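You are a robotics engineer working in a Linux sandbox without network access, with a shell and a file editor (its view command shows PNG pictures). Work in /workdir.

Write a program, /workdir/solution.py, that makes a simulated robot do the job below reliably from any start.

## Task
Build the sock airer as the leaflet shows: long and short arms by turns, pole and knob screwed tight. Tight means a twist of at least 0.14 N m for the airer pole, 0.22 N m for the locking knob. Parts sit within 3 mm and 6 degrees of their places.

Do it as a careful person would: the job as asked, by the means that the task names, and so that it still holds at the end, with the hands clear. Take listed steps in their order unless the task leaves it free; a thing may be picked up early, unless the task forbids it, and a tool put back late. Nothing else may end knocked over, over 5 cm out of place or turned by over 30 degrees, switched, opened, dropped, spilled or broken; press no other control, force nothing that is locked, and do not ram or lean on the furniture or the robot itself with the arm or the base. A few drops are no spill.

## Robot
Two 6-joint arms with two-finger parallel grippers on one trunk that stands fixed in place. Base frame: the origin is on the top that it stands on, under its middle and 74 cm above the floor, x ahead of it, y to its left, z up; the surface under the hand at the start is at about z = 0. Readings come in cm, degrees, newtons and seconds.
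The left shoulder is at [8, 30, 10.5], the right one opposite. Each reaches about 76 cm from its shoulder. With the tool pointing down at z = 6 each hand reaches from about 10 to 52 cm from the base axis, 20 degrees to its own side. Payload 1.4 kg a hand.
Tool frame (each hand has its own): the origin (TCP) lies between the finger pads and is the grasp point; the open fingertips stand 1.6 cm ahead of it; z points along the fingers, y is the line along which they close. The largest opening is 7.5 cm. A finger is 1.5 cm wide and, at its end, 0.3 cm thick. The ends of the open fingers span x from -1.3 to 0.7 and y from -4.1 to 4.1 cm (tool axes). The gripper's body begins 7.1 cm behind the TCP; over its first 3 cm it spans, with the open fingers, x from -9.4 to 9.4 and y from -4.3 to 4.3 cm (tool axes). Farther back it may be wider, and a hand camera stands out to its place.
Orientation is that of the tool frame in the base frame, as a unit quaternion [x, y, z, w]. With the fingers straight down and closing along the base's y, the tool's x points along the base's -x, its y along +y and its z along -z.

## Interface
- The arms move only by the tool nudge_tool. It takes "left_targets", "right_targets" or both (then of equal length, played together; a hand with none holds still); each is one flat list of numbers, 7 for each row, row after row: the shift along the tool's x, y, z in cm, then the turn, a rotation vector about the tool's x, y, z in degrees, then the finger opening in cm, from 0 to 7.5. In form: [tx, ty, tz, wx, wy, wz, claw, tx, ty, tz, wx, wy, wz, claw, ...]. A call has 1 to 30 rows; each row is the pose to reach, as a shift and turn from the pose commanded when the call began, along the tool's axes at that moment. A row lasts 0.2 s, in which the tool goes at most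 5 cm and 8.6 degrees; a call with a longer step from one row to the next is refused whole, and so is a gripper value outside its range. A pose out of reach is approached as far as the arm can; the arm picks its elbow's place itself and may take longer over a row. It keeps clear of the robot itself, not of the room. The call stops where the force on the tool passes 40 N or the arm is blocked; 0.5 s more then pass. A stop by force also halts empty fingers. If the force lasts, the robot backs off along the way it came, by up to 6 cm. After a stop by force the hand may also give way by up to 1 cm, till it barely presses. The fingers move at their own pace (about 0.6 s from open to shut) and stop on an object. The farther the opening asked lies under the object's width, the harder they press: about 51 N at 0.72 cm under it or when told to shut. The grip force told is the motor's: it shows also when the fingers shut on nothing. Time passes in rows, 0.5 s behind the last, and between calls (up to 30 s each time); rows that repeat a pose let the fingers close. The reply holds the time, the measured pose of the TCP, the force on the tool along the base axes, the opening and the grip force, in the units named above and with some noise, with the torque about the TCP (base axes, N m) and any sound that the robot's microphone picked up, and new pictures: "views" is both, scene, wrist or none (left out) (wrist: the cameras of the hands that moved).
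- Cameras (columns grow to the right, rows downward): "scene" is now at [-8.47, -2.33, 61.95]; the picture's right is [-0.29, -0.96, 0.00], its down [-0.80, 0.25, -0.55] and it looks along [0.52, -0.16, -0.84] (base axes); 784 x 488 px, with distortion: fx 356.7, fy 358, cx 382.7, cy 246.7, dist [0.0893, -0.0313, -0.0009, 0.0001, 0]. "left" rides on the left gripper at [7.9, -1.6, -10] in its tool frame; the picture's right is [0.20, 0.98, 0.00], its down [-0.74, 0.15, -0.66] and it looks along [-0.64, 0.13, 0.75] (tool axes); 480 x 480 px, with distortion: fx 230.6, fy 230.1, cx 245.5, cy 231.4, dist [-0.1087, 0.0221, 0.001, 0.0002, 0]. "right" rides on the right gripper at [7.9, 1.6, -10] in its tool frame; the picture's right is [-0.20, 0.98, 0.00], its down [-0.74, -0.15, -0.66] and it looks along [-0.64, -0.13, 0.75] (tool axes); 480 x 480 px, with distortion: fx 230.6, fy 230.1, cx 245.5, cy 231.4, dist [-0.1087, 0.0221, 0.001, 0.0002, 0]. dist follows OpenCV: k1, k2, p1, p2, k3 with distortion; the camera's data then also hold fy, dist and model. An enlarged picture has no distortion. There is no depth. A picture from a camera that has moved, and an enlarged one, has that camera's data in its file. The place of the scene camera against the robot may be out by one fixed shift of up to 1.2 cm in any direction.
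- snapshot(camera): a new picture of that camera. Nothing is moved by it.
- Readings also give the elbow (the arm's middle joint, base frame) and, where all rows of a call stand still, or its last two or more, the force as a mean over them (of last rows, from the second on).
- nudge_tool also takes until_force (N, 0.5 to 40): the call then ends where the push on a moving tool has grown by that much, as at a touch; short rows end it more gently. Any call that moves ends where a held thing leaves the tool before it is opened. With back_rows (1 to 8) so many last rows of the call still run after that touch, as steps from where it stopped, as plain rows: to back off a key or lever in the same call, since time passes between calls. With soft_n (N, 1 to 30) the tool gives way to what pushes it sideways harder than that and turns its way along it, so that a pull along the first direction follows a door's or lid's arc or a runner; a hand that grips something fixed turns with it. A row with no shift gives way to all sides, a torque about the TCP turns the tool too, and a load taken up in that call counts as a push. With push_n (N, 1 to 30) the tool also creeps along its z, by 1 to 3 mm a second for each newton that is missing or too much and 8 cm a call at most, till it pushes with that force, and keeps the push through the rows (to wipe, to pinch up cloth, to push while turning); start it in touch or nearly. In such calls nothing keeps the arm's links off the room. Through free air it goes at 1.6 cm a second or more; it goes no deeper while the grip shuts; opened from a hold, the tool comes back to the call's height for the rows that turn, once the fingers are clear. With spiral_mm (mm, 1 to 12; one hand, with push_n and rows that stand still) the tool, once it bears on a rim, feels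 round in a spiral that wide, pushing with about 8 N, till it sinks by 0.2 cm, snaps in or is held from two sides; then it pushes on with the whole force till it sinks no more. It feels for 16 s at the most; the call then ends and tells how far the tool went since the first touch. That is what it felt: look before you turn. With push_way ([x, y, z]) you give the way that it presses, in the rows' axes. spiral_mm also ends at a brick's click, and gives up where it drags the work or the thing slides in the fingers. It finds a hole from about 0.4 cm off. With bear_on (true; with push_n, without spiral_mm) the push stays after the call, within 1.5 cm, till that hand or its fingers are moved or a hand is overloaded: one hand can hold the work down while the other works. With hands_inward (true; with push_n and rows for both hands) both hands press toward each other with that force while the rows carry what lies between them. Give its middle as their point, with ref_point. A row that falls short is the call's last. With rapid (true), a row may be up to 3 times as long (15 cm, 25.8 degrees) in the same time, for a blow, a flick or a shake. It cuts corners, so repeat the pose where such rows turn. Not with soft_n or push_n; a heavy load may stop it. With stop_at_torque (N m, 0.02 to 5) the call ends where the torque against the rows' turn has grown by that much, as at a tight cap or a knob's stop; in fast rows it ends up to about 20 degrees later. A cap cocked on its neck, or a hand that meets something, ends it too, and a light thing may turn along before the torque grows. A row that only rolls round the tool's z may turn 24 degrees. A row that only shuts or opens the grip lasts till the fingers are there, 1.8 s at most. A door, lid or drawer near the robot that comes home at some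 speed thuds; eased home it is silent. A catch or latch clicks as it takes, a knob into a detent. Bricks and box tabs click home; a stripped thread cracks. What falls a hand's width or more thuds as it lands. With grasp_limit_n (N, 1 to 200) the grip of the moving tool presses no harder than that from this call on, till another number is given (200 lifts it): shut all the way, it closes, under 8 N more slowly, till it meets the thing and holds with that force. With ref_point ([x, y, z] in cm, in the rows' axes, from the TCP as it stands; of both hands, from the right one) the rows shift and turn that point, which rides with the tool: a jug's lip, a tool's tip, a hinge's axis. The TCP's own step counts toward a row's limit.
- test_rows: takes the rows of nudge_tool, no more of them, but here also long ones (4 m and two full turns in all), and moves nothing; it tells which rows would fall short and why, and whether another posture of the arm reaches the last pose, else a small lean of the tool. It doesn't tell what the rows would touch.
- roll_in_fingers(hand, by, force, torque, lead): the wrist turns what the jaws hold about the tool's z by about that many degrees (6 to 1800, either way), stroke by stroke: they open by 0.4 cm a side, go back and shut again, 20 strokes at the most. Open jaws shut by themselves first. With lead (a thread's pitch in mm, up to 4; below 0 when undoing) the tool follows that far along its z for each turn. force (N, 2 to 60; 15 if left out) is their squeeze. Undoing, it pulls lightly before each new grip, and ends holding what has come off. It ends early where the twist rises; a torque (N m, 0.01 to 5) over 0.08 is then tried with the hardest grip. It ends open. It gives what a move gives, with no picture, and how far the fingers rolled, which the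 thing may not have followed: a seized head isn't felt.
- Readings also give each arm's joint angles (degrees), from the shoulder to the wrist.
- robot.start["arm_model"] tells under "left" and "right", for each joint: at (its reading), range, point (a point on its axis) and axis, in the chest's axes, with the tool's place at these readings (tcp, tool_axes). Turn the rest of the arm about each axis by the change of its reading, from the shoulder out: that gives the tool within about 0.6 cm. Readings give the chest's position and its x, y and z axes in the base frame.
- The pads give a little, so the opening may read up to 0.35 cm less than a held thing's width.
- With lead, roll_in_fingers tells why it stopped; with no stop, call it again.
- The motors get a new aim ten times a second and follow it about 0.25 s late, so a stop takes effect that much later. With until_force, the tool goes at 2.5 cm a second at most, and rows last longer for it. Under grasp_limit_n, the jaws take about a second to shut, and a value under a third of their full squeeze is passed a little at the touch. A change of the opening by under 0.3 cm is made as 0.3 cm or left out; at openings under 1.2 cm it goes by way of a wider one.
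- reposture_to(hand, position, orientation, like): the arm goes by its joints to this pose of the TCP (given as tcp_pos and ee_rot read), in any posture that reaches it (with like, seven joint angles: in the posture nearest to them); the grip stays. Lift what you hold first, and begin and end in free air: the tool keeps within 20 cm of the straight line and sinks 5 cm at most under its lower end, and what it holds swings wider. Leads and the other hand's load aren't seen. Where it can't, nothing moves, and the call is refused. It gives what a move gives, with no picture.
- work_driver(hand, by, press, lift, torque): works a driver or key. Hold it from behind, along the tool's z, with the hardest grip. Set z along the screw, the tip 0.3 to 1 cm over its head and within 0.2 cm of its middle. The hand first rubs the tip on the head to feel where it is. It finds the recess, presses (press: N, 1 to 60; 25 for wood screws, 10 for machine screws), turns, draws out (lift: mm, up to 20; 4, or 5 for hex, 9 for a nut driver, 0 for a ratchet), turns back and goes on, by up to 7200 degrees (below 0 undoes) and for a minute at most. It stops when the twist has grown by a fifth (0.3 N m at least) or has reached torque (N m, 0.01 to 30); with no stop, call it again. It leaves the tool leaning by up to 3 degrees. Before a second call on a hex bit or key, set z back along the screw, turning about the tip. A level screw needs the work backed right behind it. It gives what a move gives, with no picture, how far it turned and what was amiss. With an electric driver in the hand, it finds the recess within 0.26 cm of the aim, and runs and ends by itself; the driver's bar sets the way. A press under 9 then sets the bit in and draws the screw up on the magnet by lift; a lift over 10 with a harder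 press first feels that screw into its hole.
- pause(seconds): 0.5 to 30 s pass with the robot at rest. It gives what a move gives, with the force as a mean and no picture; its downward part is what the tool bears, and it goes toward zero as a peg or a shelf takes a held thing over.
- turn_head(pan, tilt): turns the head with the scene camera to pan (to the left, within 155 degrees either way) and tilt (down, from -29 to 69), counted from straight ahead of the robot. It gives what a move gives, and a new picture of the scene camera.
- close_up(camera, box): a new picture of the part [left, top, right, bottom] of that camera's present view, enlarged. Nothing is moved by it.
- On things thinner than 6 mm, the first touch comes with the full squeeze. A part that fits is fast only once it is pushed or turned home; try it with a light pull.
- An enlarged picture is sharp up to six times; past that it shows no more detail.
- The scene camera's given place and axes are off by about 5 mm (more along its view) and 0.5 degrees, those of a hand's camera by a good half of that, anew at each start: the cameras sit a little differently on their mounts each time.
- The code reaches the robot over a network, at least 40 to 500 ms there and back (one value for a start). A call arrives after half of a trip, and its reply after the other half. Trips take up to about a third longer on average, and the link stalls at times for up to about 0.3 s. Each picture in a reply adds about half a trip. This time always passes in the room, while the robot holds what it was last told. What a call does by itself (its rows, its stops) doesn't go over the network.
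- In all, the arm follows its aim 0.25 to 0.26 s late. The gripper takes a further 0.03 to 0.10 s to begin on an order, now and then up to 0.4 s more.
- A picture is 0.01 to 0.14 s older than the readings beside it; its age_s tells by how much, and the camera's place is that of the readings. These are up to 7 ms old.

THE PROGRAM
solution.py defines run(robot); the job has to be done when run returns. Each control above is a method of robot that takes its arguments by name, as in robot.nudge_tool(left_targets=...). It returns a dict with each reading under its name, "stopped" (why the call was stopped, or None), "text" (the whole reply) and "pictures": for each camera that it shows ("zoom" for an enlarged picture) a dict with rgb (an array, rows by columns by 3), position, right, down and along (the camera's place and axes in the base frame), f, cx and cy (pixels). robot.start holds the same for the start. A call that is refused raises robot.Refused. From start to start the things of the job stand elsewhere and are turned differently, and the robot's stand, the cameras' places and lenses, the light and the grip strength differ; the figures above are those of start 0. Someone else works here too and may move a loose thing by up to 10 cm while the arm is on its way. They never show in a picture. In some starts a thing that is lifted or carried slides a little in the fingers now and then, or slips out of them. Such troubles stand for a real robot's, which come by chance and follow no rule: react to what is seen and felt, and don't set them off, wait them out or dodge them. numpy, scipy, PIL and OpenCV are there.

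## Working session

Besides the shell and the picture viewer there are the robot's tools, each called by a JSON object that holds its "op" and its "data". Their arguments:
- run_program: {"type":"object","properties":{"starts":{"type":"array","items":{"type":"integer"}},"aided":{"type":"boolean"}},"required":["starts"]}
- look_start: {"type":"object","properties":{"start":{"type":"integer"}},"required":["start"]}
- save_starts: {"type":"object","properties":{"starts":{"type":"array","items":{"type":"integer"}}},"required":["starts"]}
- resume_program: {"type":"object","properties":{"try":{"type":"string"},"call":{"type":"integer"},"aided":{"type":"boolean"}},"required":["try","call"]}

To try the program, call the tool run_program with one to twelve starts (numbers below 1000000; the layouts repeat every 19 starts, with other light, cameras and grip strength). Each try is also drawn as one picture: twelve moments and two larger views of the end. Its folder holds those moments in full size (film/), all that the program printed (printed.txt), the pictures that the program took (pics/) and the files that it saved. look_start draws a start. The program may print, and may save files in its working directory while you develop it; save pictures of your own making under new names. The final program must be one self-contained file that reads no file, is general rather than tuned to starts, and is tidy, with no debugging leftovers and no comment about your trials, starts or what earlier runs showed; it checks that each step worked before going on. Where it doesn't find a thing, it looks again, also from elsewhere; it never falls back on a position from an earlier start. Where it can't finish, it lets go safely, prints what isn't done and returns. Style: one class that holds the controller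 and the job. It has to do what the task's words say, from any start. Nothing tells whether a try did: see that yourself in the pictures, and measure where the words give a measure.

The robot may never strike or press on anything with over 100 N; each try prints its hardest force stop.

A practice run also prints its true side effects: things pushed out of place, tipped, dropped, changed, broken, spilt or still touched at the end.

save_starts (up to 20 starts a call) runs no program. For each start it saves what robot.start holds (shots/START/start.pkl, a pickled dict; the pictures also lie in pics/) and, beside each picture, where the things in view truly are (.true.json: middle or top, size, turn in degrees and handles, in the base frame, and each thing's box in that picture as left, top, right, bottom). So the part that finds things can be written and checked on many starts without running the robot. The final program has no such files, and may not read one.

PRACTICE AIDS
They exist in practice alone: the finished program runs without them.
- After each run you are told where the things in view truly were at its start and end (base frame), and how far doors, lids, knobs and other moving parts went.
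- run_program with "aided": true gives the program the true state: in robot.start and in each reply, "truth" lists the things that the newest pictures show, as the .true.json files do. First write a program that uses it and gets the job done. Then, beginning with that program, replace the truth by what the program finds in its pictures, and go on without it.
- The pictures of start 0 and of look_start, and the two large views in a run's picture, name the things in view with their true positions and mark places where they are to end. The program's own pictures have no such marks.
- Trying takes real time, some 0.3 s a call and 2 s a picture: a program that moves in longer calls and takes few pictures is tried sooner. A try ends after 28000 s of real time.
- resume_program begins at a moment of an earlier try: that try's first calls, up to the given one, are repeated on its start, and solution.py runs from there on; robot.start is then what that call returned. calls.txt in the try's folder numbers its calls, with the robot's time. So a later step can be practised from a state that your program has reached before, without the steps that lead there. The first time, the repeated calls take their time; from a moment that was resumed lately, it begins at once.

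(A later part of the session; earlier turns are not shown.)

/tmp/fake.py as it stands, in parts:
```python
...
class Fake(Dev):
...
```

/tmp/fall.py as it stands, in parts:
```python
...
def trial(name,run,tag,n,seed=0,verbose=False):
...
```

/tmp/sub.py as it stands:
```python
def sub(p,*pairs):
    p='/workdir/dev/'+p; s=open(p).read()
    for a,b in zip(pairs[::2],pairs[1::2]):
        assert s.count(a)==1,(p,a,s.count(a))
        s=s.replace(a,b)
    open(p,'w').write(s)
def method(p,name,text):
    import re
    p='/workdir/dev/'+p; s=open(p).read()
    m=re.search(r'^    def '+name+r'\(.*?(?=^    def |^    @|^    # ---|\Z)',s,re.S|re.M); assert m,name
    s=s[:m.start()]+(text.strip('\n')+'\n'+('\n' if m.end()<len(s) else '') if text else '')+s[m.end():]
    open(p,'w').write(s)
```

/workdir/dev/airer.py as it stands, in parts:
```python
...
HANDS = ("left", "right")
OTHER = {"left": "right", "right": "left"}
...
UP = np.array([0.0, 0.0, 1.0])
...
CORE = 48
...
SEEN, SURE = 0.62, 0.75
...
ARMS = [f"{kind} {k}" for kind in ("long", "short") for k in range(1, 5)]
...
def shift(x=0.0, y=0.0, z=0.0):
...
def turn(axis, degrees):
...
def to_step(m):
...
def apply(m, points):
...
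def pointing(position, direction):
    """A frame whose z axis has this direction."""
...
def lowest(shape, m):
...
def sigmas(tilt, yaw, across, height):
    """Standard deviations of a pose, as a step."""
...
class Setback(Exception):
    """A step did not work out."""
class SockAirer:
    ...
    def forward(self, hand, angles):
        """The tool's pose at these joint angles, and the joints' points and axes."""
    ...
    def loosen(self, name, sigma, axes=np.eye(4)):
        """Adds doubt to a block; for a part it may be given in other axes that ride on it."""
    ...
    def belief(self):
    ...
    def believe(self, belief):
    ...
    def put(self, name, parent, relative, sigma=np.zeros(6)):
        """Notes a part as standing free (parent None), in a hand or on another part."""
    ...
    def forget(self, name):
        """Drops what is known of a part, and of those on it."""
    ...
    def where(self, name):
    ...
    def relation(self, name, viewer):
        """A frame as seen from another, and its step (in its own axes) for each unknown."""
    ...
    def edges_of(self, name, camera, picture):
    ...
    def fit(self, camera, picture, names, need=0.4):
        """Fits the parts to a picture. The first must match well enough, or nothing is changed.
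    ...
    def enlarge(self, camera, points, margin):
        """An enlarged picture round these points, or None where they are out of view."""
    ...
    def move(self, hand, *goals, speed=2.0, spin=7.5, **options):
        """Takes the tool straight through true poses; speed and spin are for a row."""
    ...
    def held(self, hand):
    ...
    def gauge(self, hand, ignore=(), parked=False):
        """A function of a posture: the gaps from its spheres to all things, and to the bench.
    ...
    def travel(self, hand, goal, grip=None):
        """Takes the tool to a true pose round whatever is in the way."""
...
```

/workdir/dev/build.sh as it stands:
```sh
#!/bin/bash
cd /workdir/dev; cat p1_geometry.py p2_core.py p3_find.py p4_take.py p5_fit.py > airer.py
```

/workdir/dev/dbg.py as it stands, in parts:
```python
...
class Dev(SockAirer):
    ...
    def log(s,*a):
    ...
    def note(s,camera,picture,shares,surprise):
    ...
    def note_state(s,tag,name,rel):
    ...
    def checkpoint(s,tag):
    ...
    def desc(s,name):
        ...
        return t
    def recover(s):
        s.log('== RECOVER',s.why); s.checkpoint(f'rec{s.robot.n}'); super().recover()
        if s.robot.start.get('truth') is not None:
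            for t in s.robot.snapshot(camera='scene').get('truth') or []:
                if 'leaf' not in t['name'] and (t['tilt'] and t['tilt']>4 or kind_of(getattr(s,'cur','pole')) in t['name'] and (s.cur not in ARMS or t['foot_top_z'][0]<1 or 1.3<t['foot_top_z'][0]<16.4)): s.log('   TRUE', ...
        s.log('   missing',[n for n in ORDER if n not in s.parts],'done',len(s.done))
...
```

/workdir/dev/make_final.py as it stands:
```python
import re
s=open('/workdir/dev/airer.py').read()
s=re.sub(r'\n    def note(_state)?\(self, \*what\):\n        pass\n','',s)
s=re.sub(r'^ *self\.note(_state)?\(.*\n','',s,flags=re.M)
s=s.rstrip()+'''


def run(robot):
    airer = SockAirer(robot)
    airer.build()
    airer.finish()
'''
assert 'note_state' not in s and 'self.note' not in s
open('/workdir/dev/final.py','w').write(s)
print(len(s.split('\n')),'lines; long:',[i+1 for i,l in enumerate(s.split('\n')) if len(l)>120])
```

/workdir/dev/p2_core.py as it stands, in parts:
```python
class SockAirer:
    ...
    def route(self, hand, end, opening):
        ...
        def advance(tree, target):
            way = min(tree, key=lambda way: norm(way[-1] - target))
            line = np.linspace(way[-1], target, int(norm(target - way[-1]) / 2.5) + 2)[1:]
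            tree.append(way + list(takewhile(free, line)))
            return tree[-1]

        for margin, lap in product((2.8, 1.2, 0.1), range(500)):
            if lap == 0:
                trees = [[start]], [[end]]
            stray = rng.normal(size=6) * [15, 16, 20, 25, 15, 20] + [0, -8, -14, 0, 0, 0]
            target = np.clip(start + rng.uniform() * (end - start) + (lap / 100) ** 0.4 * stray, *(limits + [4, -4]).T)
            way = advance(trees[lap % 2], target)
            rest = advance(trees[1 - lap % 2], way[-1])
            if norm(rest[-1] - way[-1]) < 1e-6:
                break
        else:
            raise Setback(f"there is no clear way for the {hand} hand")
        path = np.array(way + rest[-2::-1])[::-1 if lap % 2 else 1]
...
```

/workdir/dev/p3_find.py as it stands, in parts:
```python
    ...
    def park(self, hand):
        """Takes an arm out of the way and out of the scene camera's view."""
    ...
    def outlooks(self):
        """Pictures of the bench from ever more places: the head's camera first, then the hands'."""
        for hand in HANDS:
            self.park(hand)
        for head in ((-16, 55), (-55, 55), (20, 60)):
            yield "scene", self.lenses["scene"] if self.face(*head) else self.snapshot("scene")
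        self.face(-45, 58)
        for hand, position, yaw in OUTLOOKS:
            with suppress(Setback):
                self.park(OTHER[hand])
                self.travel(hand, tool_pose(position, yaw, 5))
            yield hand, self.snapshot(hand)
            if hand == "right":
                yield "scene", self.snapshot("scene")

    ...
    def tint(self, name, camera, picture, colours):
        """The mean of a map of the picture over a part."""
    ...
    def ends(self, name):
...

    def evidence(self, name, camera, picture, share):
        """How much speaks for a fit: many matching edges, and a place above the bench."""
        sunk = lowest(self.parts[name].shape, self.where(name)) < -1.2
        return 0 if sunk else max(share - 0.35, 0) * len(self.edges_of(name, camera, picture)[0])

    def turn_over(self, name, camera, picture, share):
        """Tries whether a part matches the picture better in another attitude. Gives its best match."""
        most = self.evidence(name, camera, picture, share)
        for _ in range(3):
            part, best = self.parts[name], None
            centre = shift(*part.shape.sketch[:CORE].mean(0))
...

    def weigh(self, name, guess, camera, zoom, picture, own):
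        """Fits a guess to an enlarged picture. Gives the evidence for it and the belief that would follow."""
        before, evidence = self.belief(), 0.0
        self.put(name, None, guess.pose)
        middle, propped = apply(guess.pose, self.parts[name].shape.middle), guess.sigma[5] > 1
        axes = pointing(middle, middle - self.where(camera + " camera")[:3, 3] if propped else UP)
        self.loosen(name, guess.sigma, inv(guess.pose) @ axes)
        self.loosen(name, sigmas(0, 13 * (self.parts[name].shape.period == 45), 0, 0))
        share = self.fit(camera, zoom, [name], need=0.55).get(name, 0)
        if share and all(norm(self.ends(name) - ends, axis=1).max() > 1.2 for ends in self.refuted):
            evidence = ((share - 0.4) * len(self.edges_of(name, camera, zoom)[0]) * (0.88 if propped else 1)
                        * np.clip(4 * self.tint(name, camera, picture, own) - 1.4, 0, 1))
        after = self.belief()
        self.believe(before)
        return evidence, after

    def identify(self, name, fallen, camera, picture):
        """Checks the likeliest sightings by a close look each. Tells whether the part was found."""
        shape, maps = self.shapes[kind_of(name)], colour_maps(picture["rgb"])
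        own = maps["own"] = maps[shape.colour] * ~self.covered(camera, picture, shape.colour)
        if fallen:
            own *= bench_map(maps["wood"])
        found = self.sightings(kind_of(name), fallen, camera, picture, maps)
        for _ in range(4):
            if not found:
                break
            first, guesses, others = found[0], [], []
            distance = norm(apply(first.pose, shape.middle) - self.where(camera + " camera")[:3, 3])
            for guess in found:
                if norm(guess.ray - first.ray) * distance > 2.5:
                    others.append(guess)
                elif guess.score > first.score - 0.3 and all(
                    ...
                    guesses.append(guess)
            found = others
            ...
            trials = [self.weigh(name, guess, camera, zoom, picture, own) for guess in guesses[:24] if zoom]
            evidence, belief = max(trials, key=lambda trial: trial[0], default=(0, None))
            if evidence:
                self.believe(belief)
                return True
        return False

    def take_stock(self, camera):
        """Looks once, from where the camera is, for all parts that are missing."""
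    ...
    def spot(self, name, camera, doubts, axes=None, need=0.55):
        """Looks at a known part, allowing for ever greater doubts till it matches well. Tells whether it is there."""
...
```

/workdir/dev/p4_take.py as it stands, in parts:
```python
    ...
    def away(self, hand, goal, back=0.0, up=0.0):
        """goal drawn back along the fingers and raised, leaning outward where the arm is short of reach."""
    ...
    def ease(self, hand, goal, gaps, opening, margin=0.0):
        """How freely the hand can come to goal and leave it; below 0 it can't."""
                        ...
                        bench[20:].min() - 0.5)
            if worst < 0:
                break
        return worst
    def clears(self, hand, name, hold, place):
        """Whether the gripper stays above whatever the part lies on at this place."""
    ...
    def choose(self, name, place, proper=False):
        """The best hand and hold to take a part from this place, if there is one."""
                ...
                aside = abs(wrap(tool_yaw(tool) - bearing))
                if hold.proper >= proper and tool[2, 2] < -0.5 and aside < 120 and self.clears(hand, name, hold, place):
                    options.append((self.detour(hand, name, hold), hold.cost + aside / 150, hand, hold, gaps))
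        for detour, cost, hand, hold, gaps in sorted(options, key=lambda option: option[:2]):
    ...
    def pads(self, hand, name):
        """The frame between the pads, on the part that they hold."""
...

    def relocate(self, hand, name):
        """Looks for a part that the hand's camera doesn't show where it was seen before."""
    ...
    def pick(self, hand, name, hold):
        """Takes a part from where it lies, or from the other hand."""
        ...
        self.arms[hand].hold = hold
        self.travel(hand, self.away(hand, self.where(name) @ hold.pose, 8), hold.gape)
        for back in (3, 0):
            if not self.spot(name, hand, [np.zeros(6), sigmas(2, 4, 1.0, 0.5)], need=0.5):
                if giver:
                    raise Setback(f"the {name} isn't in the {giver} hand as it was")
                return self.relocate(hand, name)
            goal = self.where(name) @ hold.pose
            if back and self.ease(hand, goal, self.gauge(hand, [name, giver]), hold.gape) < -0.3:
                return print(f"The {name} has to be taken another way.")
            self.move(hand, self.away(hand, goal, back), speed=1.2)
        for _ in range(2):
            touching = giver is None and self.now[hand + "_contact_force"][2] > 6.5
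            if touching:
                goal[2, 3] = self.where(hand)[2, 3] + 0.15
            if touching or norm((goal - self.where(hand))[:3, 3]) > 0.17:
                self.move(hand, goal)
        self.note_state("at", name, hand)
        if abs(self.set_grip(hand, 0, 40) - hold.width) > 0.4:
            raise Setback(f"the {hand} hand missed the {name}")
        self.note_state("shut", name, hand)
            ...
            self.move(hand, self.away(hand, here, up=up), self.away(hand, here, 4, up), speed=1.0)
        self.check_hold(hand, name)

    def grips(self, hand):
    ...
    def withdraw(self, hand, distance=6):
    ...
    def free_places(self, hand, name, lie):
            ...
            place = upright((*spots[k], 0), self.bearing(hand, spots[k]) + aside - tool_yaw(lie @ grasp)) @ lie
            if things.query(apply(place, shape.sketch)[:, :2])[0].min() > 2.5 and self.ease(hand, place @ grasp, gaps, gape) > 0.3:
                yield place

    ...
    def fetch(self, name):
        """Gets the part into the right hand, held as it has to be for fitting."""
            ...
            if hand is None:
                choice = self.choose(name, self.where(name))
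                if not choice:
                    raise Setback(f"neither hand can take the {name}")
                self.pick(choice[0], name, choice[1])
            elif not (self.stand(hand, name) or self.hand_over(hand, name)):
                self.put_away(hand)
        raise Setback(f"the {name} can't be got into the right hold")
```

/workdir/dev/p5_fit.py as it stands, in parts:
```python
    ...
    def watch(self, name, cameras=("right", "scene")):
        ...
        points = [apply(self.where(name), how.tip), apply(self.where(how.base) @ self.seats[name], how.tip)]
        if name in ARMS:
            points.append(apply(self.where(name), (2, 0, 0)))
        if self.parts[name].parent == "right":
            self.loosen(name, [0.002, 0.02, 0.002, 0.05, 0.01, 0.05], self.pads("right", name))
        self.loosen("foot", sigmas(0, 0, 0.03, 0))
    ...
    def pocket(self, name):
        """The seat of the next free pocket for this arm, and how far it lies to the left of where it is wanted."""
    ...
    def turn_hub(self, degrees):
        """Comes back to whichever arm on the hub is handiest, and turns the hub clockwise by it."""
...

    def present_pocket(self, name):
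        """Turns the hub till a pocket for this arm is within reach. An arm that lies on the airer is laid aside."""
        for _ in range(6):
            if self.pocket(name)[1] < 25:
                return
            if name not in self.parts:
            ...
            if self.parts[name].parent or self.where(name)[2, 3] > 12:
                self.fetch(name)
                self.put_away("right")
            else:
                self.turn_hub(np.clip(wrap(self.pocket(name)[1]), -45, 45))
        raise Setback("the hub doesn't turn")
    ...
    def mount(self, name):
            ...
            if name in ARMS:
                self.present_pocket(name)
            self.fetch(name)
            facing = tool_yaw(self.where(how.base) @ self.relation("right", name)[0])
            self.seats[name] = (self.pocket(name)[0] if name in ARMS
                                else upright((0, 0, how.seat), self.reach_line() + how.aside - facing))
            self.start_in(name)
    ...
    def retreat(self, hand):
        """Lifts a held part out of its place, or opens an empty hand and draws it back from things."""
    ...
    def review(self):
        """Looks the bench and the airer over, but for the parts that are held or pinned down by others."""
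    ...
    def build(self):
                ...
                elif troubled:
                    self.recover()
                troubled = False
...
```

```bash
cd /workdir/dev; cat > /tmp/e1.py <<'EOF'
import sys; sys.path.insert(0,'/tmp')
from sub import *
method('p3_find.py','evidence','''
    def evidence(self, name, camera, picture, share):
        """How much speaks for a fit: many matching edges, at a place above the bench that no like part takes up."""
        shape, place = self.parts[name].shape, self.where(name)
        twins = [apply(self.where(n), shape.cloud) for n, p in self.parts.items() if p.shape is shape and n != name]
        taken = twins and np.mean(cdist(apply(place, shape.sketch[:CORE]), np.vstack(twins)).min(1) < 0.4) > 0.4
        if taken or lowest(shape, place) < -1.2:
            return 0
        return max(share - 0.38, 0) * len(self.edges_of(name, camera, picture)[0])
''')
method('p3_find.py','weigh','''
    def weigh(self, name, guess, camera, zoom, picture, own):
        """Fits a guess to an enlarged picture. Gives the evidence for it, the belief that follows, and its match."""
        before, evidence = self.belief(), 0.0
        self.put(name, None, guess.pose)
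        middle, propped = apply(guess.pose, self.parts[name].shape.middle), guess.sigma[5] > 1
        axes = pointing(middle, middle - self.where(camera + " camera")[:3, 3] if propped else UP)
        self.loosen(name, guess.sigma, inv(guess.pose) @ axes)
        self.loosen(name, sigmas(0, 13 * (self.parts[name].shape.period == 45), 0, 0))
        share = self.fit(camera, zoom, [name], need=0.55).get(name, 0)
        if share and all(norm(self.ends(name) - ends, axis=1).max() > 1.2 for ends in self.refuted):
            evidence = (self.evidence(name, camera, zoom, share) * (0.88 if propped else 1)
                        * np.clip(4 * self.tint(name, camera, picture, own) - 1.4, 0, 1))
        after = self.belief()
        self.believe(before)
        return evidence, after, share
''')
sub('p3_find.py','''            evidence, belief = max(trials, key=lambda trial: trial[0], default=(0, None))
            if evidence:
                self.believe(belief)
                return True
''','''            evidence, belief, share = max(trials, key=lambda trial: trial[0], default=(0, None, 0))
            if evidence:
                self.believe(belief)
                if fallen and share < SEEN:
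                    self.turn_over(name, camera, zoom, share)
                return True
''')
sub('p4_take.py','''                if hold.proper >= proper and tool[2, 2] < -0.5 and aside < 120 and self.clears(hand, name, hold, place):
''','''                handy = tool[2, 2] < -0.5 and aside < 120
                if handy and hold.proper >= proper and self.clears(hand, name, hold, place):
''')
method('p4_take.py','relocate','''
    def recognise(self, hand, name):
        """Looks closely at a part that the hand is to take. Tells whether it is there, in whatever attitude."""
        if self.spot(name, hand, [np.zeros(6), sigmas(2, 4, 1.0, 0.5)], need=SEEN):
            return True
        before, picture = self.belief(), self.enlarge(hand, apply(self.where(name), self.parts[name].shape.sketch), 4)
        if picture and self.turn_over(name, hand, picture, 0) > 0.55:
            return True
        self.believe(before)
        return False

    def relocate(self, hand, name):
        """Looks for a part that the hand's camera doesn't show where it was seen before."""
        print(f"The {name} isn't where it was seen.")
        self.refuted.append(self.ends(name))
        self.forget(name)
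        self.take_stock(hand)
        self.take_stock("scene")
''')
sub('p4_take.py','''        self.travel(hand, self.away(hand, self.where(name) @ hold.pose, 8), hold.gape)
        for back in (3, 0):
            if not self.spot(name, hand, [np.zeros(6), sigmas(2, 4, 1.0, 0.5)], need=0.5):
                if giver:
                    raise Setback(f"the {name} isn't in the {giver} hand as it was")
                return self.relocate(hand, name)
            goal = self.where(name) @ hold.pose
            if back and self.ease(hand, goal, self.gauge(hand, [name, giver]), hold.gape) < -0.3:
                return print(f"The {name} has to be taken another way.")
''','''        goal = self.where(name) @ hold.pose
        self.travel(hand, self.away(hand, goal, 8), hold.gape)
        for back in (3, 0):
            if not self.recognise(hand, name):
                if giver:
                    raise Setback(f"the {name} isn't in the {giver} hand as it was")
                return self.relocate(hand, name)
            planned, goal = goal, self.where(name) @ hold.pose
            turned = norm(to_step(inv(planned) @ goal)[:3]) > 0.5
            if turned or back and self.ease(hand, goal, self.gauge(hand, [name, giver]), hold.gape) < -0.3:
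                print(f"The {name} has to be taken another way.")
                return
''')
method('p4_take.py','lower','''
    def carry(self, hand, name, place):
        """Brings the held part near a place on the bench."""
        self.park(OTHER[hand])
        self.travel(hand, self.away(hand, place @ self.relation(hand, name)[0], 4, 1.5))

    def lower(self, hand, name, place, height, **options):
        goal = place @ self.relation(hand, name)[0]
        self.move(hand, self.away(hand, goal, up=1.5), shift(z=height) @ goal, speed=0.6, **options)
        self.note_state("down", name, None)
''')
sub('p4_take.py','''                self.park(OTHER[hand])
                self.travel(hand, shift(z=3) @ place @ self.relation(hand, name)[0])
                self.check_hold(hand, name)
                self.lower(hand, name, place, -0.15)
''','''                self.carry(hand, name, place)
                self.check_hold(hand, name)
                self.lower(hand, name, place, -0.15)
                self.put(name, None, place, sigmas(0.05, 3, 0.4, 0.02))
                self.withdraw(hand)
''','''        self.park(OTHER[hand])
        self.travel(hand, shift(z=4) @ place @ self.relation(hand, name)[0])
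        self.lower(hand, name, place, 0.3)
        self.forget(name)
''','''        self.carry(hand, name, place)
        with suppress(Setback):
            self.lower(hand, name, place, 0.2, until_force=14)
        self.forget(name)
        self.withdraw(hand)
''','''            if things.query(apply(place, shape.sketch)[:, :2])[0].min() > 2.5 and self.ease(hand, place @ grasp, gaps, gape) > 0.3:
''','''            room = things.query(apply(place, shape.sketch)[:, :2])[0].min()
            if room > 2.5 and self.ease(hand, place @ grasp, gaps, gape) > 0.3:
''','''                choice = self.choose(name, self.where(name))
                if not choice:
                    raise Setback(f"neither hand can take the {name}")
                self.pick(choice[0], name, choice[1])
''','''                choice = self.choose(name, self.where(name))
                if choice:
                    self.pick(choice[0], name, choice[1])
                else:
                    self.make_room(name)
''')
sub('p5_fit.py','''    def present_pocket(self, name):''','''    def make_room(self, name):
        """Turns the hub so that its arms no longer keep the hands from a part that lies under them."""
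        for degrees in (22, -22, 45, -45) if self.done & set(ARMS) else ():
            before = self.belief()
            self.parts["hub"].pose = self.parts["hub"].pose @ turn("z", -degrees)
            choice = self.choose(name, self.where(name))
            self.believe(before)
            if choice:
                return self.turn_hub(degrees)
        self.forget(name)
        raise Setback(f"neither hand can take the {name}")

    def present_pocket(self, name):''',
'''                self.fetch(name)
                self.put_away("right")
''','''                self.fetch(name)
                if not self.stand("right", name):
                    self.put_away("right")
''','''            if name in ARMS:
                self.present_pocket(name)
            self.fetch(name)
''','''            self.present_pocket(name)
            self.fetch(name)
            self.present_pocket(name)
            self.fetch(name)
''','''            if self.pocket(name)[1] < 25:
''','''            if name not in ARMS or self.pocket(name)[1] < 25:
''')
method('p5_fit.py','recover','''
    def recover(self, afresh):
        """Gets back to a known state after a setback. To begin afresh, whatever is held is laid down."""
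        errors = slice(len(self.first_cov))
        self.cov[errors, errors] += 0.25 ** 2 * self.first_cov
        for hand in HANDS:
            name = self.held(hand)
            if name and not self.grips(hand):
                self.forget(name)
        for hand in sorted(HANDS, key=lambda hand: self.held(hand) is not None):
            self.retreat(hand)
            if self.held(hand) and (afresh or not self.sees_hold(hand, self.held(hand))):
                self.put_away(hand)
        self.review()
''')
method('p4_take.py','check_hold','''
    def sees_hold(self, hand, name):
        """Looks how a part lies in the fingers. Tells whether it could be made out."""
        slides = np.outer([0.1, 0.6, 1.5], [0.02, 0.35, 0.02, 1, 0.1, 1])
        return self.spot(name, hand, slides, self.pads(hand, name), need=0.5)

    def check_hold(self, hand, name):
        if not self.grips(hand):
            raise Setback(f"the {name} slipped out of the {hand} hand")
        if not self.sees_hold(hand, name):
            raise Setback(f"the {name} isn't in the {hand} hand as it was")
        self.note_state("held", name, hand)
''')
sub('p5_fit.py','self.recover()','self.recover(afresh=setbacks % 4 == 0)')
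sub('dbg.py','''    def recover(s):
        s.log('== RECOVER',s.why); s.checkpoint(f'rec{s.robot.n}'); super().recover()''','''    def turn_over(s,name,camera,picture,share):
        s.quiet=True; r=super().turn_over(name,camera,picture,share); s.quiet=False
        s.note(camera,picture,{name:r},0); s.log(f'-- turn_over {name} {camera} {share:.2f} -> {r:.2f}',s.desc(name)); return r
    def make_room(s,name):
        s.log('-- make_room',name,s.desc(name)); return super().make_room(name)
    def stand(s,hand,name):
        r=super().stand(hand,name); s.log('-- stand',hand,name,r); return r
    def put_away(s,hand):
        s.log('-- put_away',hand,s.held(hand)); return super().put_away(hand)
    def recover(s,afresh=False):
        s.log('== RECOVER',s.why); s.checkpoint(f'rec{s.robot.n}'); super().recover(afresh)''')
EOF
python /tmp/e1.py && ./build.sh && python make_final.py; cat /tmp/fake19.py; cat /tmp/fall.py
```

```text
1903 lines; long: []
import sys; sys.path.insert(0,'/tmp')
from fake import *
import airer,json,glob; airer.print=lambda *a:None
def world(k):
    runs={0:"020_start0",**{(n%19):f"021_start{n}" for n in range(100,112)},**{(n%19):f"023_start{n}" for n in (112,113,114,115,116,117,118,119,123,126,127,130)}}
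    if k in runs:
        s=Fake.restore(None,runs[k],'pole')
        if all(n in s.parts for n in ORDER): return s
    s=Fake.restore(None,runs.get(k,'020_start0'),'pole')
    T=json.load(open(glob.glob(f'/workdir/shots/{k}/pics/*scene.true.json')[0]))['things']; cnt={'long':0,'short':0}
    for t in T:
        nm=t['name']; c=t['centre']
        if 'arm' in nm:
            kind=nm.split()[0]; cnt[kind]+=1; s.put(f'{kind} {cnt[kind]}',None,shift(c[0]-ARM_LENGTH[kind]/2,c[1],RACK_TOP))
        elif 'leaf' not in nm:
            kind='cover' if 'cover' in nm else nm.split()[-1]
            s.put(kind,None,upright((c[0],c[1],t['foot_top_z'][0]),t['yaw']*(kind=='hub')) if t["tilt"]<5 else shift(c[0],c[1],0)@laid(s.shapes[kind],turn("y",t["tilt"])))
    for kind in ARM_LENGTH:
        middle=np.mean([s.where(n) for n in ARMS if kind in n],0); s.put('rack '+kind,None,upright((*middle[:2,3],0)))
    s.put('board',None,upright((*s.where('pole')[:2,3],0))@shift(y=7.5))
    return s
def go(s):
    while len(s.done)<len(ORDER):
        n=s.next_part(); seq=[]; pick=Fake.pick.__get__(s); s.pick=lambda h,nm,ho:(seq.append(h[0].upper() if s.parts[nm].parent else h[0]),pick(h,nm,ho))
        t=time.time(); s.cur=n; s.minroom=99; s.rows=s.top=s.carry=0
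        try: SockAirer.mount(s,n)
        except Setback as e: print('FAIL',n,e,seq); return
        print(f'{n[0]+n[-1]}:{"".join(seq)} {s.carry}r {time.time()-t:.0f}s',end=' | ',flush=True)
    s.finish(); print()
if __name__=='__main__':
    for k in map(int,sys.argv[1:]):
        print(k,end=' ')
        go(world(k))
import sys; sys.path.insert(0,'/tmp')
from fake import *
import airer,copy as cp,collections; airer.print=lambda *a:None
def trial(name,run,tag,n,seed=0,verbose=False):
    rng=np.random.default_rng(seed); s0=Fake.restore(None,run,tag); s0.put('board',None,upright((48,-48,0)))
    for h in HANDS: s0.park(h)
    kind=kind_of(name); shape=s0.shapes[kind]; src=s0.where(name)[:2,3]; foot=s0.where('foot')[:2,3]
    things=cKDTree(np.vstack([apply(s0.where(k),p.shape.cloud) for k,p in s0.parts.items() if k!=name]))
    res=collections.Counter(); t0=time.time()
    for i in range(n):
        while True:
            t=rng.uniform(); at=src+t*(foot-src)+rng.normal(size=2)*6; r=rng.integers(len(tumbles(kind)))
            if kind in ARM_LENGTH and rng.uniform()<.7: r=1+rng.integers(2)
            P=upright((*at,0),rng.uniform(0,360))@laid(shape,tumbles(kind)[r])
            if things.query(apply(P,shape.cloud))[0].min()>0.5: break
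        s=cp.copy(s0); s.believe(s0.belief()); s.arms={h:cp.copy(a) for h,a in s0.arms.items()}; s.now=dict(s0.now); s.put(name,None,P); s.verbose=verbose; s.cur=name
        seq=[]; pick=s.pick; s.pick=lambda h,nm,ho:(seq.append(h[0].upper() if s.parts[nm].parent else h[0]),pick(h,nm,ho))
        s.find=lambda *a: (_ for _ in ()).throw(Setback('put away'))
        try: s.fetch(name); res[''.join(seq)]+=1
        except Setback as e: res['FAIL']+=1; print('   fail',name,'rest',r,'rel',(at-foot).round(0),'x',P[:2,0].round(1),'z',P[:2,2].round(1),''.join(seq),e)
    print(name,dict(res),f'{(time.time()-t0)/n:.1f}s each',flush=True)
if __name__=='__main__':
    for a in sys.argv[1:]:
        name=a.replace('_',' '); trial(name,'020_start0',name,16)
```

```bash
cd /workdir/dev; cat /tmp/fake.py; (timeout 550 python /tmp/fake19.py 0 1 2 3 4 5 6 7 8 > /tmp/f1.txt 2>&1 &) ; timeout 550 python /tmp/fake19.py 9 10 11 12 13 14 15 16 17 18 > /tmp/f2.txt 2>&1; sleep 5; cat /tmp/f1.txt /tmp/f2.txt | cut -c1-220
```

```text
"""kinematic dry run: no pictures, looks always succeed"""
import sys,time; sys.path.insert(0,'/workdir/dev')
from dbg import *
class Fake(Dev):
    verbose=False
    def look(s,camera,names,*a,**k): return dict.fromkeys(names,1.0)
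    def log(s,*a):
        if s.verbose and a[0].startswith('--'): print(*a)
    def note_state(s,*a): pass
    def checkpoint(s,*a): pass
    def play(s,hand,postures,grip=None,**o):
        arm=s.arms[hand]; prev=s.forward(hand,arm.angles)[0]
        for a in postures:
            m=s.forward(hand,a)[0]; st=to_step(inv(prev)@m); prev=m
            if norm(st[3:])>5 or np.degrees(norm(st[:3]))>8.6: print('ROW TOO LONG',norm(st[3:]),np.degrees(norm(st[:3])))
            s.minroom=min(getattr(s,'minroom',99),(a-arm.limits[:,0]).min(),(arm.limits[:,1]-a).min())
            if s.held(hand): s.top=max(getattr(s,'top',0),m[2,3]); s.carry=getattr(s,'carry',0)+1
        arm.angles=np.array(postures[-1]); arm.read=prev; s.rows=getattr(s,'rows',0)+len(postures)
        return 'stop_at_torque' in o and s.offset(s.cur)[2]<0.03
    def twist(s): return 0.1 if s.offset(s.cur)[2]>0.02 else 0.7
    def set_grip(s,hand,opening,force=None):
        s.arms[hand].grip=opening; s.now[hand+'_opening']=opening or s.arms[hand].hold.width; s.now[hand+'_grip_force']=0 if opening else 40; return s.now[hand+'_opening']
    def mount(s,name):
        s.cur=name; t=time.time(); s.minroom=99; s.rows=s.top=s.carry=0; SockAirer.mount(s,name); print(f'{name}: {time.time()-t:.1f}s rows {s.rows}/{s.carry} room {s.minroom:.0f} top {s.top:.0f}',end=' | ')
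    def recover(s): raise SystemExit(s.why)
    def build(s):
        for n in ORDER: s.mount(n)
if __name__=='__main__':
    import airer; airer.print=lambda *a:None
    for r in ('020_start0','020_start5','020_start13'):
        s=Fake.restore(None,r,'pole'); s.verbose=False; s.build(); print()
0 pe:r 35r 4s | Traceback (most recent call last):
  File "/tmp/fake19.py", line 33, in <module>
    go(world(k))
    ~~^^^^^^^^^^
  File "/tmp/fake19.py", line 26, in go
    try: SockAirer.mount(s,n)
         ~~~~~~~~~~~~~~~^^^^^
  File "/workdir/dev/airer.py", line 1781, in mount
    self.fetch(name)
    ~~~~~~~~~~^^^^^^
  File "/workdir/dev/airer.py", line 1553, in fetch
    elif not (self.stand(hand, name) or self.hand_over(hand, name)):
              ~~~~~~~~~~^^^^^^^^^^^^
  File "/workdir/dev/dbg.py", line 85, in stand
    r=super().stand(hand,name); s.log('-- stand',hand,name,r); return r
  File "/workdir/dev/airer.py", line 1473, in stand
    self.carry(hand, name, place)
    ~~~~~~~~~~^^^^^^^^^^^^^^^^^^^
TypeError: 'int' object is not callable
9 pe:r 34r 1s | hb:r 46r 3s | l4:r 34r 3s | l3:r 35r 4s | l2:r 36r 4s | l1:r 37r 7s | s2:r 37r 2s | s1:r 38r 2s | s3:r 39r 2s | s4:r 40r 3s | cr:r 35r 3s | kb:r 32r 2s | 
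10 pe:r 35r 3s | hb:r 43r 3s | l4:r 33r 3s | l2:r 34r 4s | l1:r 36r 4s | l3:r 36r 4s | s3:r 39r 2s | s1:r 40r 2s | s2:r 40r 3s | s4:r 42r 3s | cr:r 33r 2s | kb:r 31r 3s | 
11 pe:r 35r 2s | Traceback (most recent call last):
  File "/tmp/fake19.py", line 33, in <module>
    go(world(k))
    ~~^^^^^^^^^^
  File "/tmp/fake19.py", line 26, in go
    try: SockAirer.mount(s,n)
         ~~~~~~~~~~~~~~~^^^^^
  File "/workdir/dev/airer.py", line 1781, in mount
    self.fetch(name)
    ~~~~~~~~~~^^^^^^
  File "/workdir/dev/airer.py", line 1553, in fetch
    elif not (self.stand(hand, name) or self.hand_over(hand, name)):
              ~~~~~~~~~~^^^^^^^^^^^^
  File "/workdir/dev/dbg.py", line 85, in stand
    r=super().stand(hand,name); s.log('-- stand',hand,name,r); return r
  File "/workdir/dev/airer.py", line 1473, in stand
    self.carry(hand, name, place)
    ~~~~~~~~~~^^^^^^^^^^^^^^^^^^^
TypeError: 'int' object is not callable
```

```bash
cd /workdir/dev; sed -i "s/s\.carry/s.ncarry/g; s/'carry'/'ncarry'/g" /tmp/fake.py /tmp/fake19.py; python - <<'EOF'
import sys; sys.path.insert(0,'/tmp')
from sub import *
sub('p5_fit.py','''        self.forget(name)
        raise Setback(f"neither''','''        self.refute(name)
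        raise Setback(f"neither''')
sub('p4_take.py','''        self.refuted.append(self.ends(name))
        self.forget(name)
''','''        self.refute(name)
''')
sub('p3_find.py','''    def evidence(self''','''    def refute(self, name):
        """Forgets a part, so that it is not taken to lie just so again."""
        self.refuted.append(self.ends(name))
        self.forget(name)

    def evidence(self''')
EOF
./build.sh; (timeout 550 python /tmp/fake19.py 0 1 2 3 4 5 6 7 8 > /tmp/f1.txt 2>&1 &) ; timeout 550 python /tmp/fake19.py 11 12 13 14 15 16 17 18 > /tmp/f2.txt 2>&1; sleep 45; cat /tmp/f1.txt /tmp/f2.txt | sed 's/ [0-9]*r [0-9]s//g' | cut -c1-220
```

```text
0 pe:r | hb:lr | l4:r | l2:r | l3:r | l1:r | s1:r | s3:r | s4:r | s2:r | cr:lr | kb:r | 
1 pe:r | hb:lr | l4:r | l1:r | l3:r | l2:r | s1:r | s2:r | s4:r | s3:r | cr:r | kb:r | 
2 pe:r | hb:r | l4:r | l1:r | l3:r | l2:r | s1:r | s2:r | s3:r | s4:r | cr:lr | kb:r | 
3 pe:r | hb:r | l4:r | l3:r | l1:r | l2:r | s1:r | s2:r | s4:r | s3:r | cr:r | kb:r | 
4 pe:r | hb:r | l4:r | l3:r | l2:r | l1:r | s1:r | s2:r | s4:r | s3:r | cr:r | kb:r | 
5 pe:r | hb:r | l4:r | l3:r | l2:r | l1:r | s1:r | s2:r | s3:r | s4:r | cr:r | kb:r | 
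6 pe:r | hb:lr | l4:r | l3:r | l1:r | l2:r | s1:r | s2:r | s4:r | s3:r | cr:r | kb:r | 
7 pe:r | hb:r | l3:r | l1:r | l4:r | l2:r | s1:r | s4:r | s2:r | s3:r | cr:r | kb:r | 
8 pe:r | hb:r | l3:r | l4:r | l2:r | l1:r | s1:r | s2:r | s4:r | s3:r | cr:r | kb:r | 
11 pe:r | hb:lr | l3:r | l1:r | l4:r | l2:r | s1:r | s2:r | s3:r | s4:r | cr:r | kb:r | 
12 pe:r | hb:r | l4:r | l3:r | l2:r | l1:r | s1:r | s3:r | s2:r | s4:r | cr:r | kb:r | 
13 pe:r | hb:r | l4:r | l3:r | l2:r | l1:r | s4:r | s3:r | s2:r | s1:r | cr:r | kb:rr | 
14 pe:r | hb:r | l4:r | l2:r | l3:r | l1:r | s1:r | s2:r | s3:r | s4:r | cr:lr | kb:r | 
15 pe:r | hb:r | l4:r | l1:r | l2:r | l3:r | s1:r | s4:r | s3:r | s2:r | cr:r | kb:r | 
16 pe:r | hb:r | l4:r | l3:r | l1:r | l2:r | s1:r | s4:r | s2:r | s3:r | cr:r | kb:r | 
17 pe:r | hb:r | l4:r | l3:r | l1:r | l2:r | s1:r | s2:r | s3:r | s4:r | cr:r | kb:r | 
18 pe:r | hb:lr | l4:r | l3:r | l1:r | l2:r | s1:r | s2:r | s3:r | s4:r | cr:r | kb:rLr 92r 12s | 
```

```bash
cd /workdir/dev; (timeout 570 python /tmp/fall.py long_1 long_3 pole hub > /tmp/f1.txt 2>&1 &) ; timeout 570 python /tmp/fall.py short_1 short_3 cover knob > /tmp/f2.txt 2>&1; sleep 5; cat /tmp/f1.txt /tmp/f2.txt | cut -c1-200
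```

```text
long 1 {'lR': 9, 'rLr': 4, 'r': 1, 'lr': 1, 'lRr': 1} 5.5s each
long 3 {'r': 2, 'lRr': 2, 'lR': 7, 'rLr': 4, 'lr': 1} 5.1s each
   fail pole rest 1 rel [ 24. -40.] x [0. 0.] z [0.6 0.8]  neither hand can take the pole
pole {'r': 13, 'rLr': 1, 'FAIL': 1, 'rr': 1} 1.7s each
   fail hub rest 2 rel [-13.  18.] x [-0.  0.] z [-0.4  0.9] l put away
   fail hub rest 2 rel [-21.  11.] x [0. 0.] z [0.8 0.5] l put away
hub {'r': 6, 'FAIL': 2, 'lR': 6, 'rLr': 2} 3.8s each
   fail short 1 rest 2 rel [-21. -12.] x [-0.1  1. ] z [-1.  -0.1]  neither hand can take the short 1
short 1 {'rr': 2, 'rLr': 12, 'FAIL': 1, 'r': 1} 8.5s each
   fail short 3 rest 2 rel [-10. -12.] x [-1.  -0.2] z [ 0.2 -1. ] r there is no clear way for the right hand
   fail short 3 rest 1 rel [-16.  -6.] x [1.  0.1] z [ 0.1 -1. ] r there is no clear way for the right hand
   fail short 3 rest 2 rel [-21. -15.] x [-0.1  1. ] z [-1.  -0.1]  neither hand can take the short 3
   fail short 3 rest 3 rel [-12.  -8.] x [0.9 0.4] z [0.1 0. ]  neither hand can take the short 3
short 3 {'rr': 2, 'rLr': 9, 'FAIL': 4, 'r': 1} 7.6s each
   fail cover rest 0 rel [10. 14.] x [ 0.5 -0.9] z [0. 0.] r there is no clear way for the right hand
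cover {'r': 5, 'lR': 10, 'FAIL': 1} 3.2s each
   fail knob rest 3 rel [10. -8.] x [-0.3 -0.1] z [-0.9 -0.4] r there is no clear way for the right hand
knob {'r': 5, 'rLr': 7, 'rr': 3, 'FAIL': 1} 6.2s each
```

```bash
cd /workdir/dev; cat > /tmp/a5.py <<'EOF'
import sys; sys.path.insert(0,'/tmp')
from fall import *
import traceback
orig=Fake.route
def route(s,hand,end,opening):
    try: return orig(s,hand,end,opening)
    except Setback:
        g=s.gauge(hand); a=g(s.arms[hand].angles,opening); b=g(end,opening)
        print('ROUTE',[f.name for f in traceback.extract_stack()[-5:-1]],s.arms[hand].angles.round(),end.round(),'tcp',s.where(hand)[:3,3].round(),s.forward(hand,end)[0][:3,3].round(),'n',a.shape[1])
        for x in (a,b): print('   ',[(int(i),round(x[0,i],1)) for i in np.argsort(x[0])[:6]], x[1].min().round(1))
        raise
Fake.route=route
np.set_printoptions(legacy='1.25')
for a in sys.argv[1:]:
    name=a.replace('_',' '); trial(name,'020_start0',name,16)
EOF
(timeout 500 python /tmp/a5.py short_3 > /tmp/f1.txt 2>&1 &); timeout 500 python /tmp/a5.py cover knob > /tmp/f2.txt 2>&1; sleep 1; cat /tmp/f1.txt /tmp/f2.txt | cut -c1-220
```

```text
ROUTE ['<lambda>', 'pick', 'pick', 'travel'] [ 22.   1.  79.  80. 113.  55.] [  1.  -4. 117.  78.  91. -10.] tcp [ 37. -22.  24.] [ 22. -31.  10.] n 54
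    [(10, 2.7), (0, 2.8), (1, 3.3), (11, 3.3), (12, 3.3), (2, 3.7)] -6.3
    [(27, -1.1), (33, -0.6), (25, -0.5), (24, -0.1), (26, 0.2), (22, 0.5)] -6.3
   fail short 3 rest 2 rel [-10. -12.] x [-1.  -0.2] z [ 0.2 -1. ] r there is no clear way for the right hand
ROUTE ['trial', 'fetch', 'hand_over', 'travel'] [ 16.  -7. 127.  75.  85.   8.] [ 74.  -4. 126.  30. 114. -93.] tcp [ 18. -25.   7.] [26.  0. 11.] n 114
    [(95, -1.6), (33, 0.4), (34, 0.7), (31, 1.2), (28, 1.6), (32, 1.6)] -6.3
    [(29, 3.1), (30, 4.9), (39, 6.0), (77, 6.1), (92, 6.2), (63, 6.3)] -6.3
   fail short 3 rest 1 rel [-16.  -6.] x [1.  0.1] z [ 0.1 -1. ] r there is no clear way for the right hand
   fail short 3 rest 2 rel [-21. -15.] x [-0.1  1. ] z [-1.  -0.1]  neither hand can take the short 3
   fail short 3 rest 3 rel [-12.  -8.] x [0.9 0.4] z [0.1 0. ]  neither hand can take the short 3
short 3 {'rr': 2, 'rLr': 9, 'FAIL': 4, 'r': 1} 7.8s each
ROUTE ['<lambda>', 'pick', 'pick', 'travel'] [-114.   18.   71.   71.   89.   -2.] [ 18.  24.  89.  54.  50. -69.] tcp [-10. -66.  17.] [ 43. -10.   8.] n 54
    [(53, 11.2), (29, 13.8), (30, 15.3), (31, 16.9), (52, 17.1), (50, 18.1)] -6.3
    [(33, -1.6), (22, -1.4), (25, 0.3), (23, 1.1), (26, 1.1), (21, 1.2)] -6.3
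   fail cover rest 0 rel [10. 14.] x [ 0.5 -0.9] z [0. 0.] r there is no clear way for the right hand
cover {'r': 5, 'lR': 10, 'FAIL': 1} 3.5s each
ROUTE ['<lambda>', 'pick', 'pick', 'travel'] [-114.   18.   72.   71.   89.   -2.] [ 18.  30.  74.  76. 106.  -9.] tcp [-10. -66.  17.] [ 42. -24.  10.] n 54
    [(53, 11.2), (29, 13.8), (30, 15.3), (31, 16.9), (52, 17.1), (50, 18.1)] -6.3
    [(26, -1.3), (29, -0.9), (22, -0.8), (25, -0.7), (30, -0.3), (28, -0.2)] -6.3
   fail knob rest 3 rel [10. -8.] x [-0.3 -0.1] z [-0.9 -0.4] r there is no clear way for the right hand
knob {'r': 5, 'rLr': 7, 'rr': 3, 'FAIL': 1} 6.6s each
```

```bash
cd /workdir/dev; python - <<'EOF'
import sys; sys.path.insert(0,'/tmp')
from sub import *
sub('p2_core.py','''                trees = [[start]], [[end]]
''','''                trees = [[start]], [[end]]
''')
sub('p4_take.py','''            if worst < 0:
                break''','''            if worst < -0.3:
                break''')
EOF
./build.sh; (timeout 500 python /tmp/a5.py short_3 short_1 > /tmp/f1.txt 2>&1 &); timeout 500 python /tmp/a5.py cover knob pole hub > /tmp/f2.txt 2>&1; sleep 20; cat /tmp/f1.txt /tmp/f2.txt | cut -c1-220
```

```text
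   fail short 3 rest 0 rel [  1. -16.] x [ 0.4 -0.9] z [ 0.1 -0.2] r put away
   fail short 3 rest 2 rel [-10. -12.] x [-1.  -0.2] z [ 0.2 -1. ]  neither hand can take the short 3
   fail short 3 rest 1 rel [-16.  -6.] x [1.  0.1] z [ 0.1 -1. ]  neither hand can take the short 3
   fail short 3 rest 2 rel [-21. -15.] x [-0.1  1. ] z [-1.  -0.1]  neither hand can take the short 3
   fail short 3 rest 1 rel [ -9. -12.] x [-1.   0.2] z [0.2 1. ]  neither hand can take the short 3
   fail short 3 rest 3 rel [-12.  -8.] x [0.9 0.4] z [0.1 0. ]  neither hand can take the short 3
short 3 {'FAIL': 6, 'rLr': 8, 'rr': 1, 'r': 1} 5.5s each
   fail short 1 rest 0 rel [-9. -9.] x [-0.7  0.7] z [-0.1  0.1] r put away
   fail short 1 rest 2 rel [-21. -12.] x [-0.1  1. ] z [-1.  -0.1]  neither hand can take the short 1
short 1 {'rr': 1, 'rLr': 11, 'FAIL': 2, 'lR': 1, 'r': 1} 7.8s each
cover {'lr': 2, 'lR': 10, 'r': 4} 3.3s each
   fail knob rest 3 rel [10. -8.] x [-0.3 -0.1] z [-0.9 -0.4]  neither hand can take the knob
knob {'r': 4, 'rLr': 8, 'lr': 1, 'rr': 2, 'FAIL': 1} 6.3s each
   fail pole rest 1 rel [ 24. -40.] x [0. 0.] z [0.6 0.8]  neither hand can take the pole
pole {'r': 13, 'rLr': 1, 'FAIL': 1, 'rr': 1} 1.8s each
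   fail hub rest 2 rel [-13.  18.] x [-0.  0.] z [-0.4  0.9] l put away
   fail hub rest 2 rel [-21.  11.] x [0. 0.] z [0.8 0.5] l put away
hub {'r': 6, 'FAIL': 2, 'lR': 6, 'rLr': 2} 4.3s each
```

```bash
cd /workdir/runs; grep -l -E "slipped|left the|lost|slid|isn't where" 02[0-7]_*/printed.txt 01[0-9]_*/printed.txt 2>/dev/null | while read f; do echo "$(dirname $f): $(grep -E "Setback|isn't where" $f | grep -v injected | head -3 | cut -c1-110 | tr '\n' '|')"; done; ls -d 02[0-7]_* | wc -l;  grep -h "Setback" 02[0-7]_*/printed.txt | grep -v injected | cut -c1-90 | sed 's/[0-9.]\+/N/g' | sort | uniq -c | sort -rn | head -20
```

```text
020_start0: Setback: the hub isn't where it was.|Setback: the right arm was stopped in row 29 (right hand): the held thing left the tool; the commanded pose is|
020_start13: Setback: the hub isn't where it was.|Setback: the right arm was stopped in row 6 (right hand): the held thing left the tool; the commanded pose is |
020_start5: Setback: the cover isn't where it was.|Setback: the cover isn't where it was.|Setback: the cover isn't where it was.|
020_start8: Setback: the hub isn't where it was.|Setback: neither hand can take the long 2.|
021_start102: Setback: the right hand missed the cover.|Setback: the long 3 doesn't go in.|Setback: neither hand can take the long 2.|
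021_start104: Setback: the right hand missed the cover.|Setback: the long 3 isn't where it was.|Setback: the long 3 doesn't go in.|
021_start105: Setback: the right hand missed the long 3.|Setback: the right hand missed the cover.|Setback: the long 3 doesn't go in.|
021_start106: Setback: the right hand missed the cover.|Setback: the long 3 isn't where it was.|Setback: the long 3 doesn't go in.|
021_start107: Setback: the right arm was stopped in row 7 (right hand): the held thing left the tool; the commanded pose is |Setback: the right arm was stopped in row 6 (right hand): the held thing left the tool; the commanded pose is |Setback: the pole can't be got into the right hold.|
021_start108: Setback: the right arm was stopped in row 5 (right hand): the held thing left the tool; the commanded pose is |Setback: the right arm was stopped in row 6 (right hand): the held thing left the tool; the commanded pose is |Setback: the left hand can't reach that far.|
021_start110: Setback: the hub isn't where it was.|
023_start112: The hub isn't where it was seen.|
023_start115: The long 3 isn't where it was seen.|Setback: the long 3 is nowhere to be seen.|
023_start117: The long 1 isn't where it was seen.|Setback: the long 1 is nowhere to be seen.|
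024_start137: The hub isn't where it was seen.|Setback: the left hand missed the cover.|
024_start138: Setback: the right arm was stopped in row 6 (right hand): the held thing left the tool; the commanded pose is |
027_start153: Setback: the short 4 can't be got into the right hold.|Setback: the short 4 can't be got into the right hold.|Setback: the short 4 can't be got into the right hold.|
027_start155: The hub isn't where it was seen.|The long 2 isn't where it was seen.|The long 2 isn't where it was seen.|
027_start156: Setback: neither hand can take the short 1.|Setback: neither hand can take the short 1.|Setback: the short 1 can't be got into the right hold.|
027_start162: Setback: the long 1 can't be got into the right hold.|Setback: the left arm was stopped in row 9 (left hand): the held thing left the tool; the commanded pose is no|
46
     27 Setback: the left hand can't reach that farN
     19 Setback: the short N can't be got into the right holdN
     10 Setback: there is no clear way for the right handN
     10 Setback: the right hand missed the knobN
     10 Setback: the long N doesn't go inN
      9 Setback: the right arm was stopped in row N (right hand): the force on the tool passed its
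      9 Setback: neither hand can take the poleN
      8 Setback: the pole can't be got into the right holdN
      6 Setback: the right arm was stopped in row N (right hand): the held thing left the tool; th
      6 Setback: the pole and its place don't look as they shouldN
      6 Setback: the long N isn't where it wasN
      5 Setback: the right hand missed the coverN
      5 Setback: the left hand missed the long N
      5 Setback: neither hand can take the short N
      4 Setback: the long N isn't in the right hand as it wasN
      4 Setback: the knob has to be taken another wayN
      4 Setback: the hub isn't where it wasN
      4 Setback: the cover isn't where it wasN
      3 Setback: the right arm fell shortN
      3 Setback: the long N is nowhere to be seenN
```

```bash
cd /workdir/runs; for f in $(grep -l "held thing left" 0[12]*_*/printed.txt); do d=$(dirname $f); echo "== $d"; [ -f $d/dev.txt ] && grep -E "^(-- pick|!!|PRINT Setback|== checkpoint [a-z]+ )|\] (shut|held)" $d/dev.txt | grep -B2 "held thing left" | cut -c1-150 | head -9; done; sed -n 1,30p 024_start138/printed.txt | cut -c1-200
```

```text
== 020_start0
== 020_start13
== 021_start107
[26] shut pole right dev [0.33 0.06 0.02] [-0.3  0.3 -0.3] sd 0.24 F[1.7, -0.5, 0.8] Tz -0.03 o2.38 g35.7 
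[28] held pole right dev [0.33 0.08 0.04] [ 0.1 -0.4 -0.6] sd 0.11 F[3.8, -2.5, -0.7] Tz 0.04 o2.38 g35.0 
PRINT Setback: the right arm was stopped in row 7 (right hand): the held thing left the tool; the commanded pose is now the measured one.
[32] held pole right dev [-2.3   0.04 -4.32] [-3.1  2.9  1.7] sd 0.12 F[-0.8, 0.2, -0.1] Tz -0.01 o1.12 g35.6 stopped in row 7 (right hand): the held 
PRINT Setback: the right arm was stopped in row 6 (right hand): the held thing left the tool; the commanded pose is now the measured one.
== 021_start108
[118] shut hub right dev [-0.09 -0.03  0.03] [ 0.1 -0.1  0.1] sd 0.11 F[-2.6, -8.9, 0.2] Tz 0.02 o5.68 g32.9 
[120] held hub right dev [0.09 0.   0.11] [-0.2 -0.7  0.1] sd 0.08 F[-1.4, -2.4, -1.5] Tz -0.03 o5.68 g33.0 
PRINT Setback: the right arm was stopped in row 5 (right hand): the held thing left the tool; the commanded pose is now the measured one.
--
[147] shut hub right dev [-0.16 -0.12  0.  ] [ 0.  -0.4 -0.3] sd 0.09 F[3.4, 6.2, 5.1] Tz -0.01 o5.68 g33.1 
[149] held hub right dev [-0.11  0.    0.06] [-0.3 -0.7 -0.3] sd 0.07 F[-0.7, 0.0, -1.1] Tz -0.04 o5.68 g32.7 
PRINT Setback: the right arm was stopped in row 6 (right hand): the held thing left the tool; the commanded pose is now the measured one.
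== 024_start138
== 027_start153
-- pick short 4 left from None mid [16.  11.   0.4] lean 90 low -0.0 x [ 0.56 -0.83 -0.  ] hold [ 8.2 -1.3 -0.6] tilt 90 
[721] shut short 4 left dev [ 0.08 -0.05 -0.08] [-0.4  0.3 -0.3] sd 0.08 F[0.1, -0.9, 0.3] Tz -0.04 o1.11 g36.0 
PRINT Setback: the left arm was stopped in row 7 (left hand): the held thing left the tool; the commanded pose is now the measured one.
--
[863] shut short 4 left dev [-0.03  0.12  0.09] [-0.2  0.4  0.1] sd 0.07 F[0.0, 0.5, -0.1] Tz 0.0 o1.11 g34.9 
[865] held short 4 left dev [-0.04 -0.    0.08] [-0.4  0.   0. ] sd 0.06 F[1.0, -0.8, -2.7] Tz -0.04 o1.11 g35.8 
PRINT Setback: the left arm was stopped in row 5 (left hand): the held thing left the tool; the commanded pose is now the measured one.
== 027_start162
[311] held long 1 left dev [0.1  0.   0.17] [-0.2  1.5 -0.1] sd 0.07 F[0.7, 0.1, -1.9] Tz -0.01 o0.82 g38.1 
== checkpoint long 1 call 329 t=463.7
PRINT Setback: the left arm was stopped in row 9 (left hand): the held thing left the tool; the commanded pose is now the measured one.
The pole took a twist of 0.31 N m.
The pole is fitted.
Setback: the right arm was stopped in row 6 (right hand): the held thing left the tool; the commanded pose is now the measured one.
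The hub is fitted.
The long 4 is fitted.
The long 3 is fitted.
The long 1 is fitted.
The long 2 is fitted.
The short 1 is fitted.
The short 2 is fitted.
The short 3 is fitted.
The short 4 is fitted.
The cover is fitted.
The knob took a twist of 0.42 N m.
The knob is fitted.
The airer is built.
```

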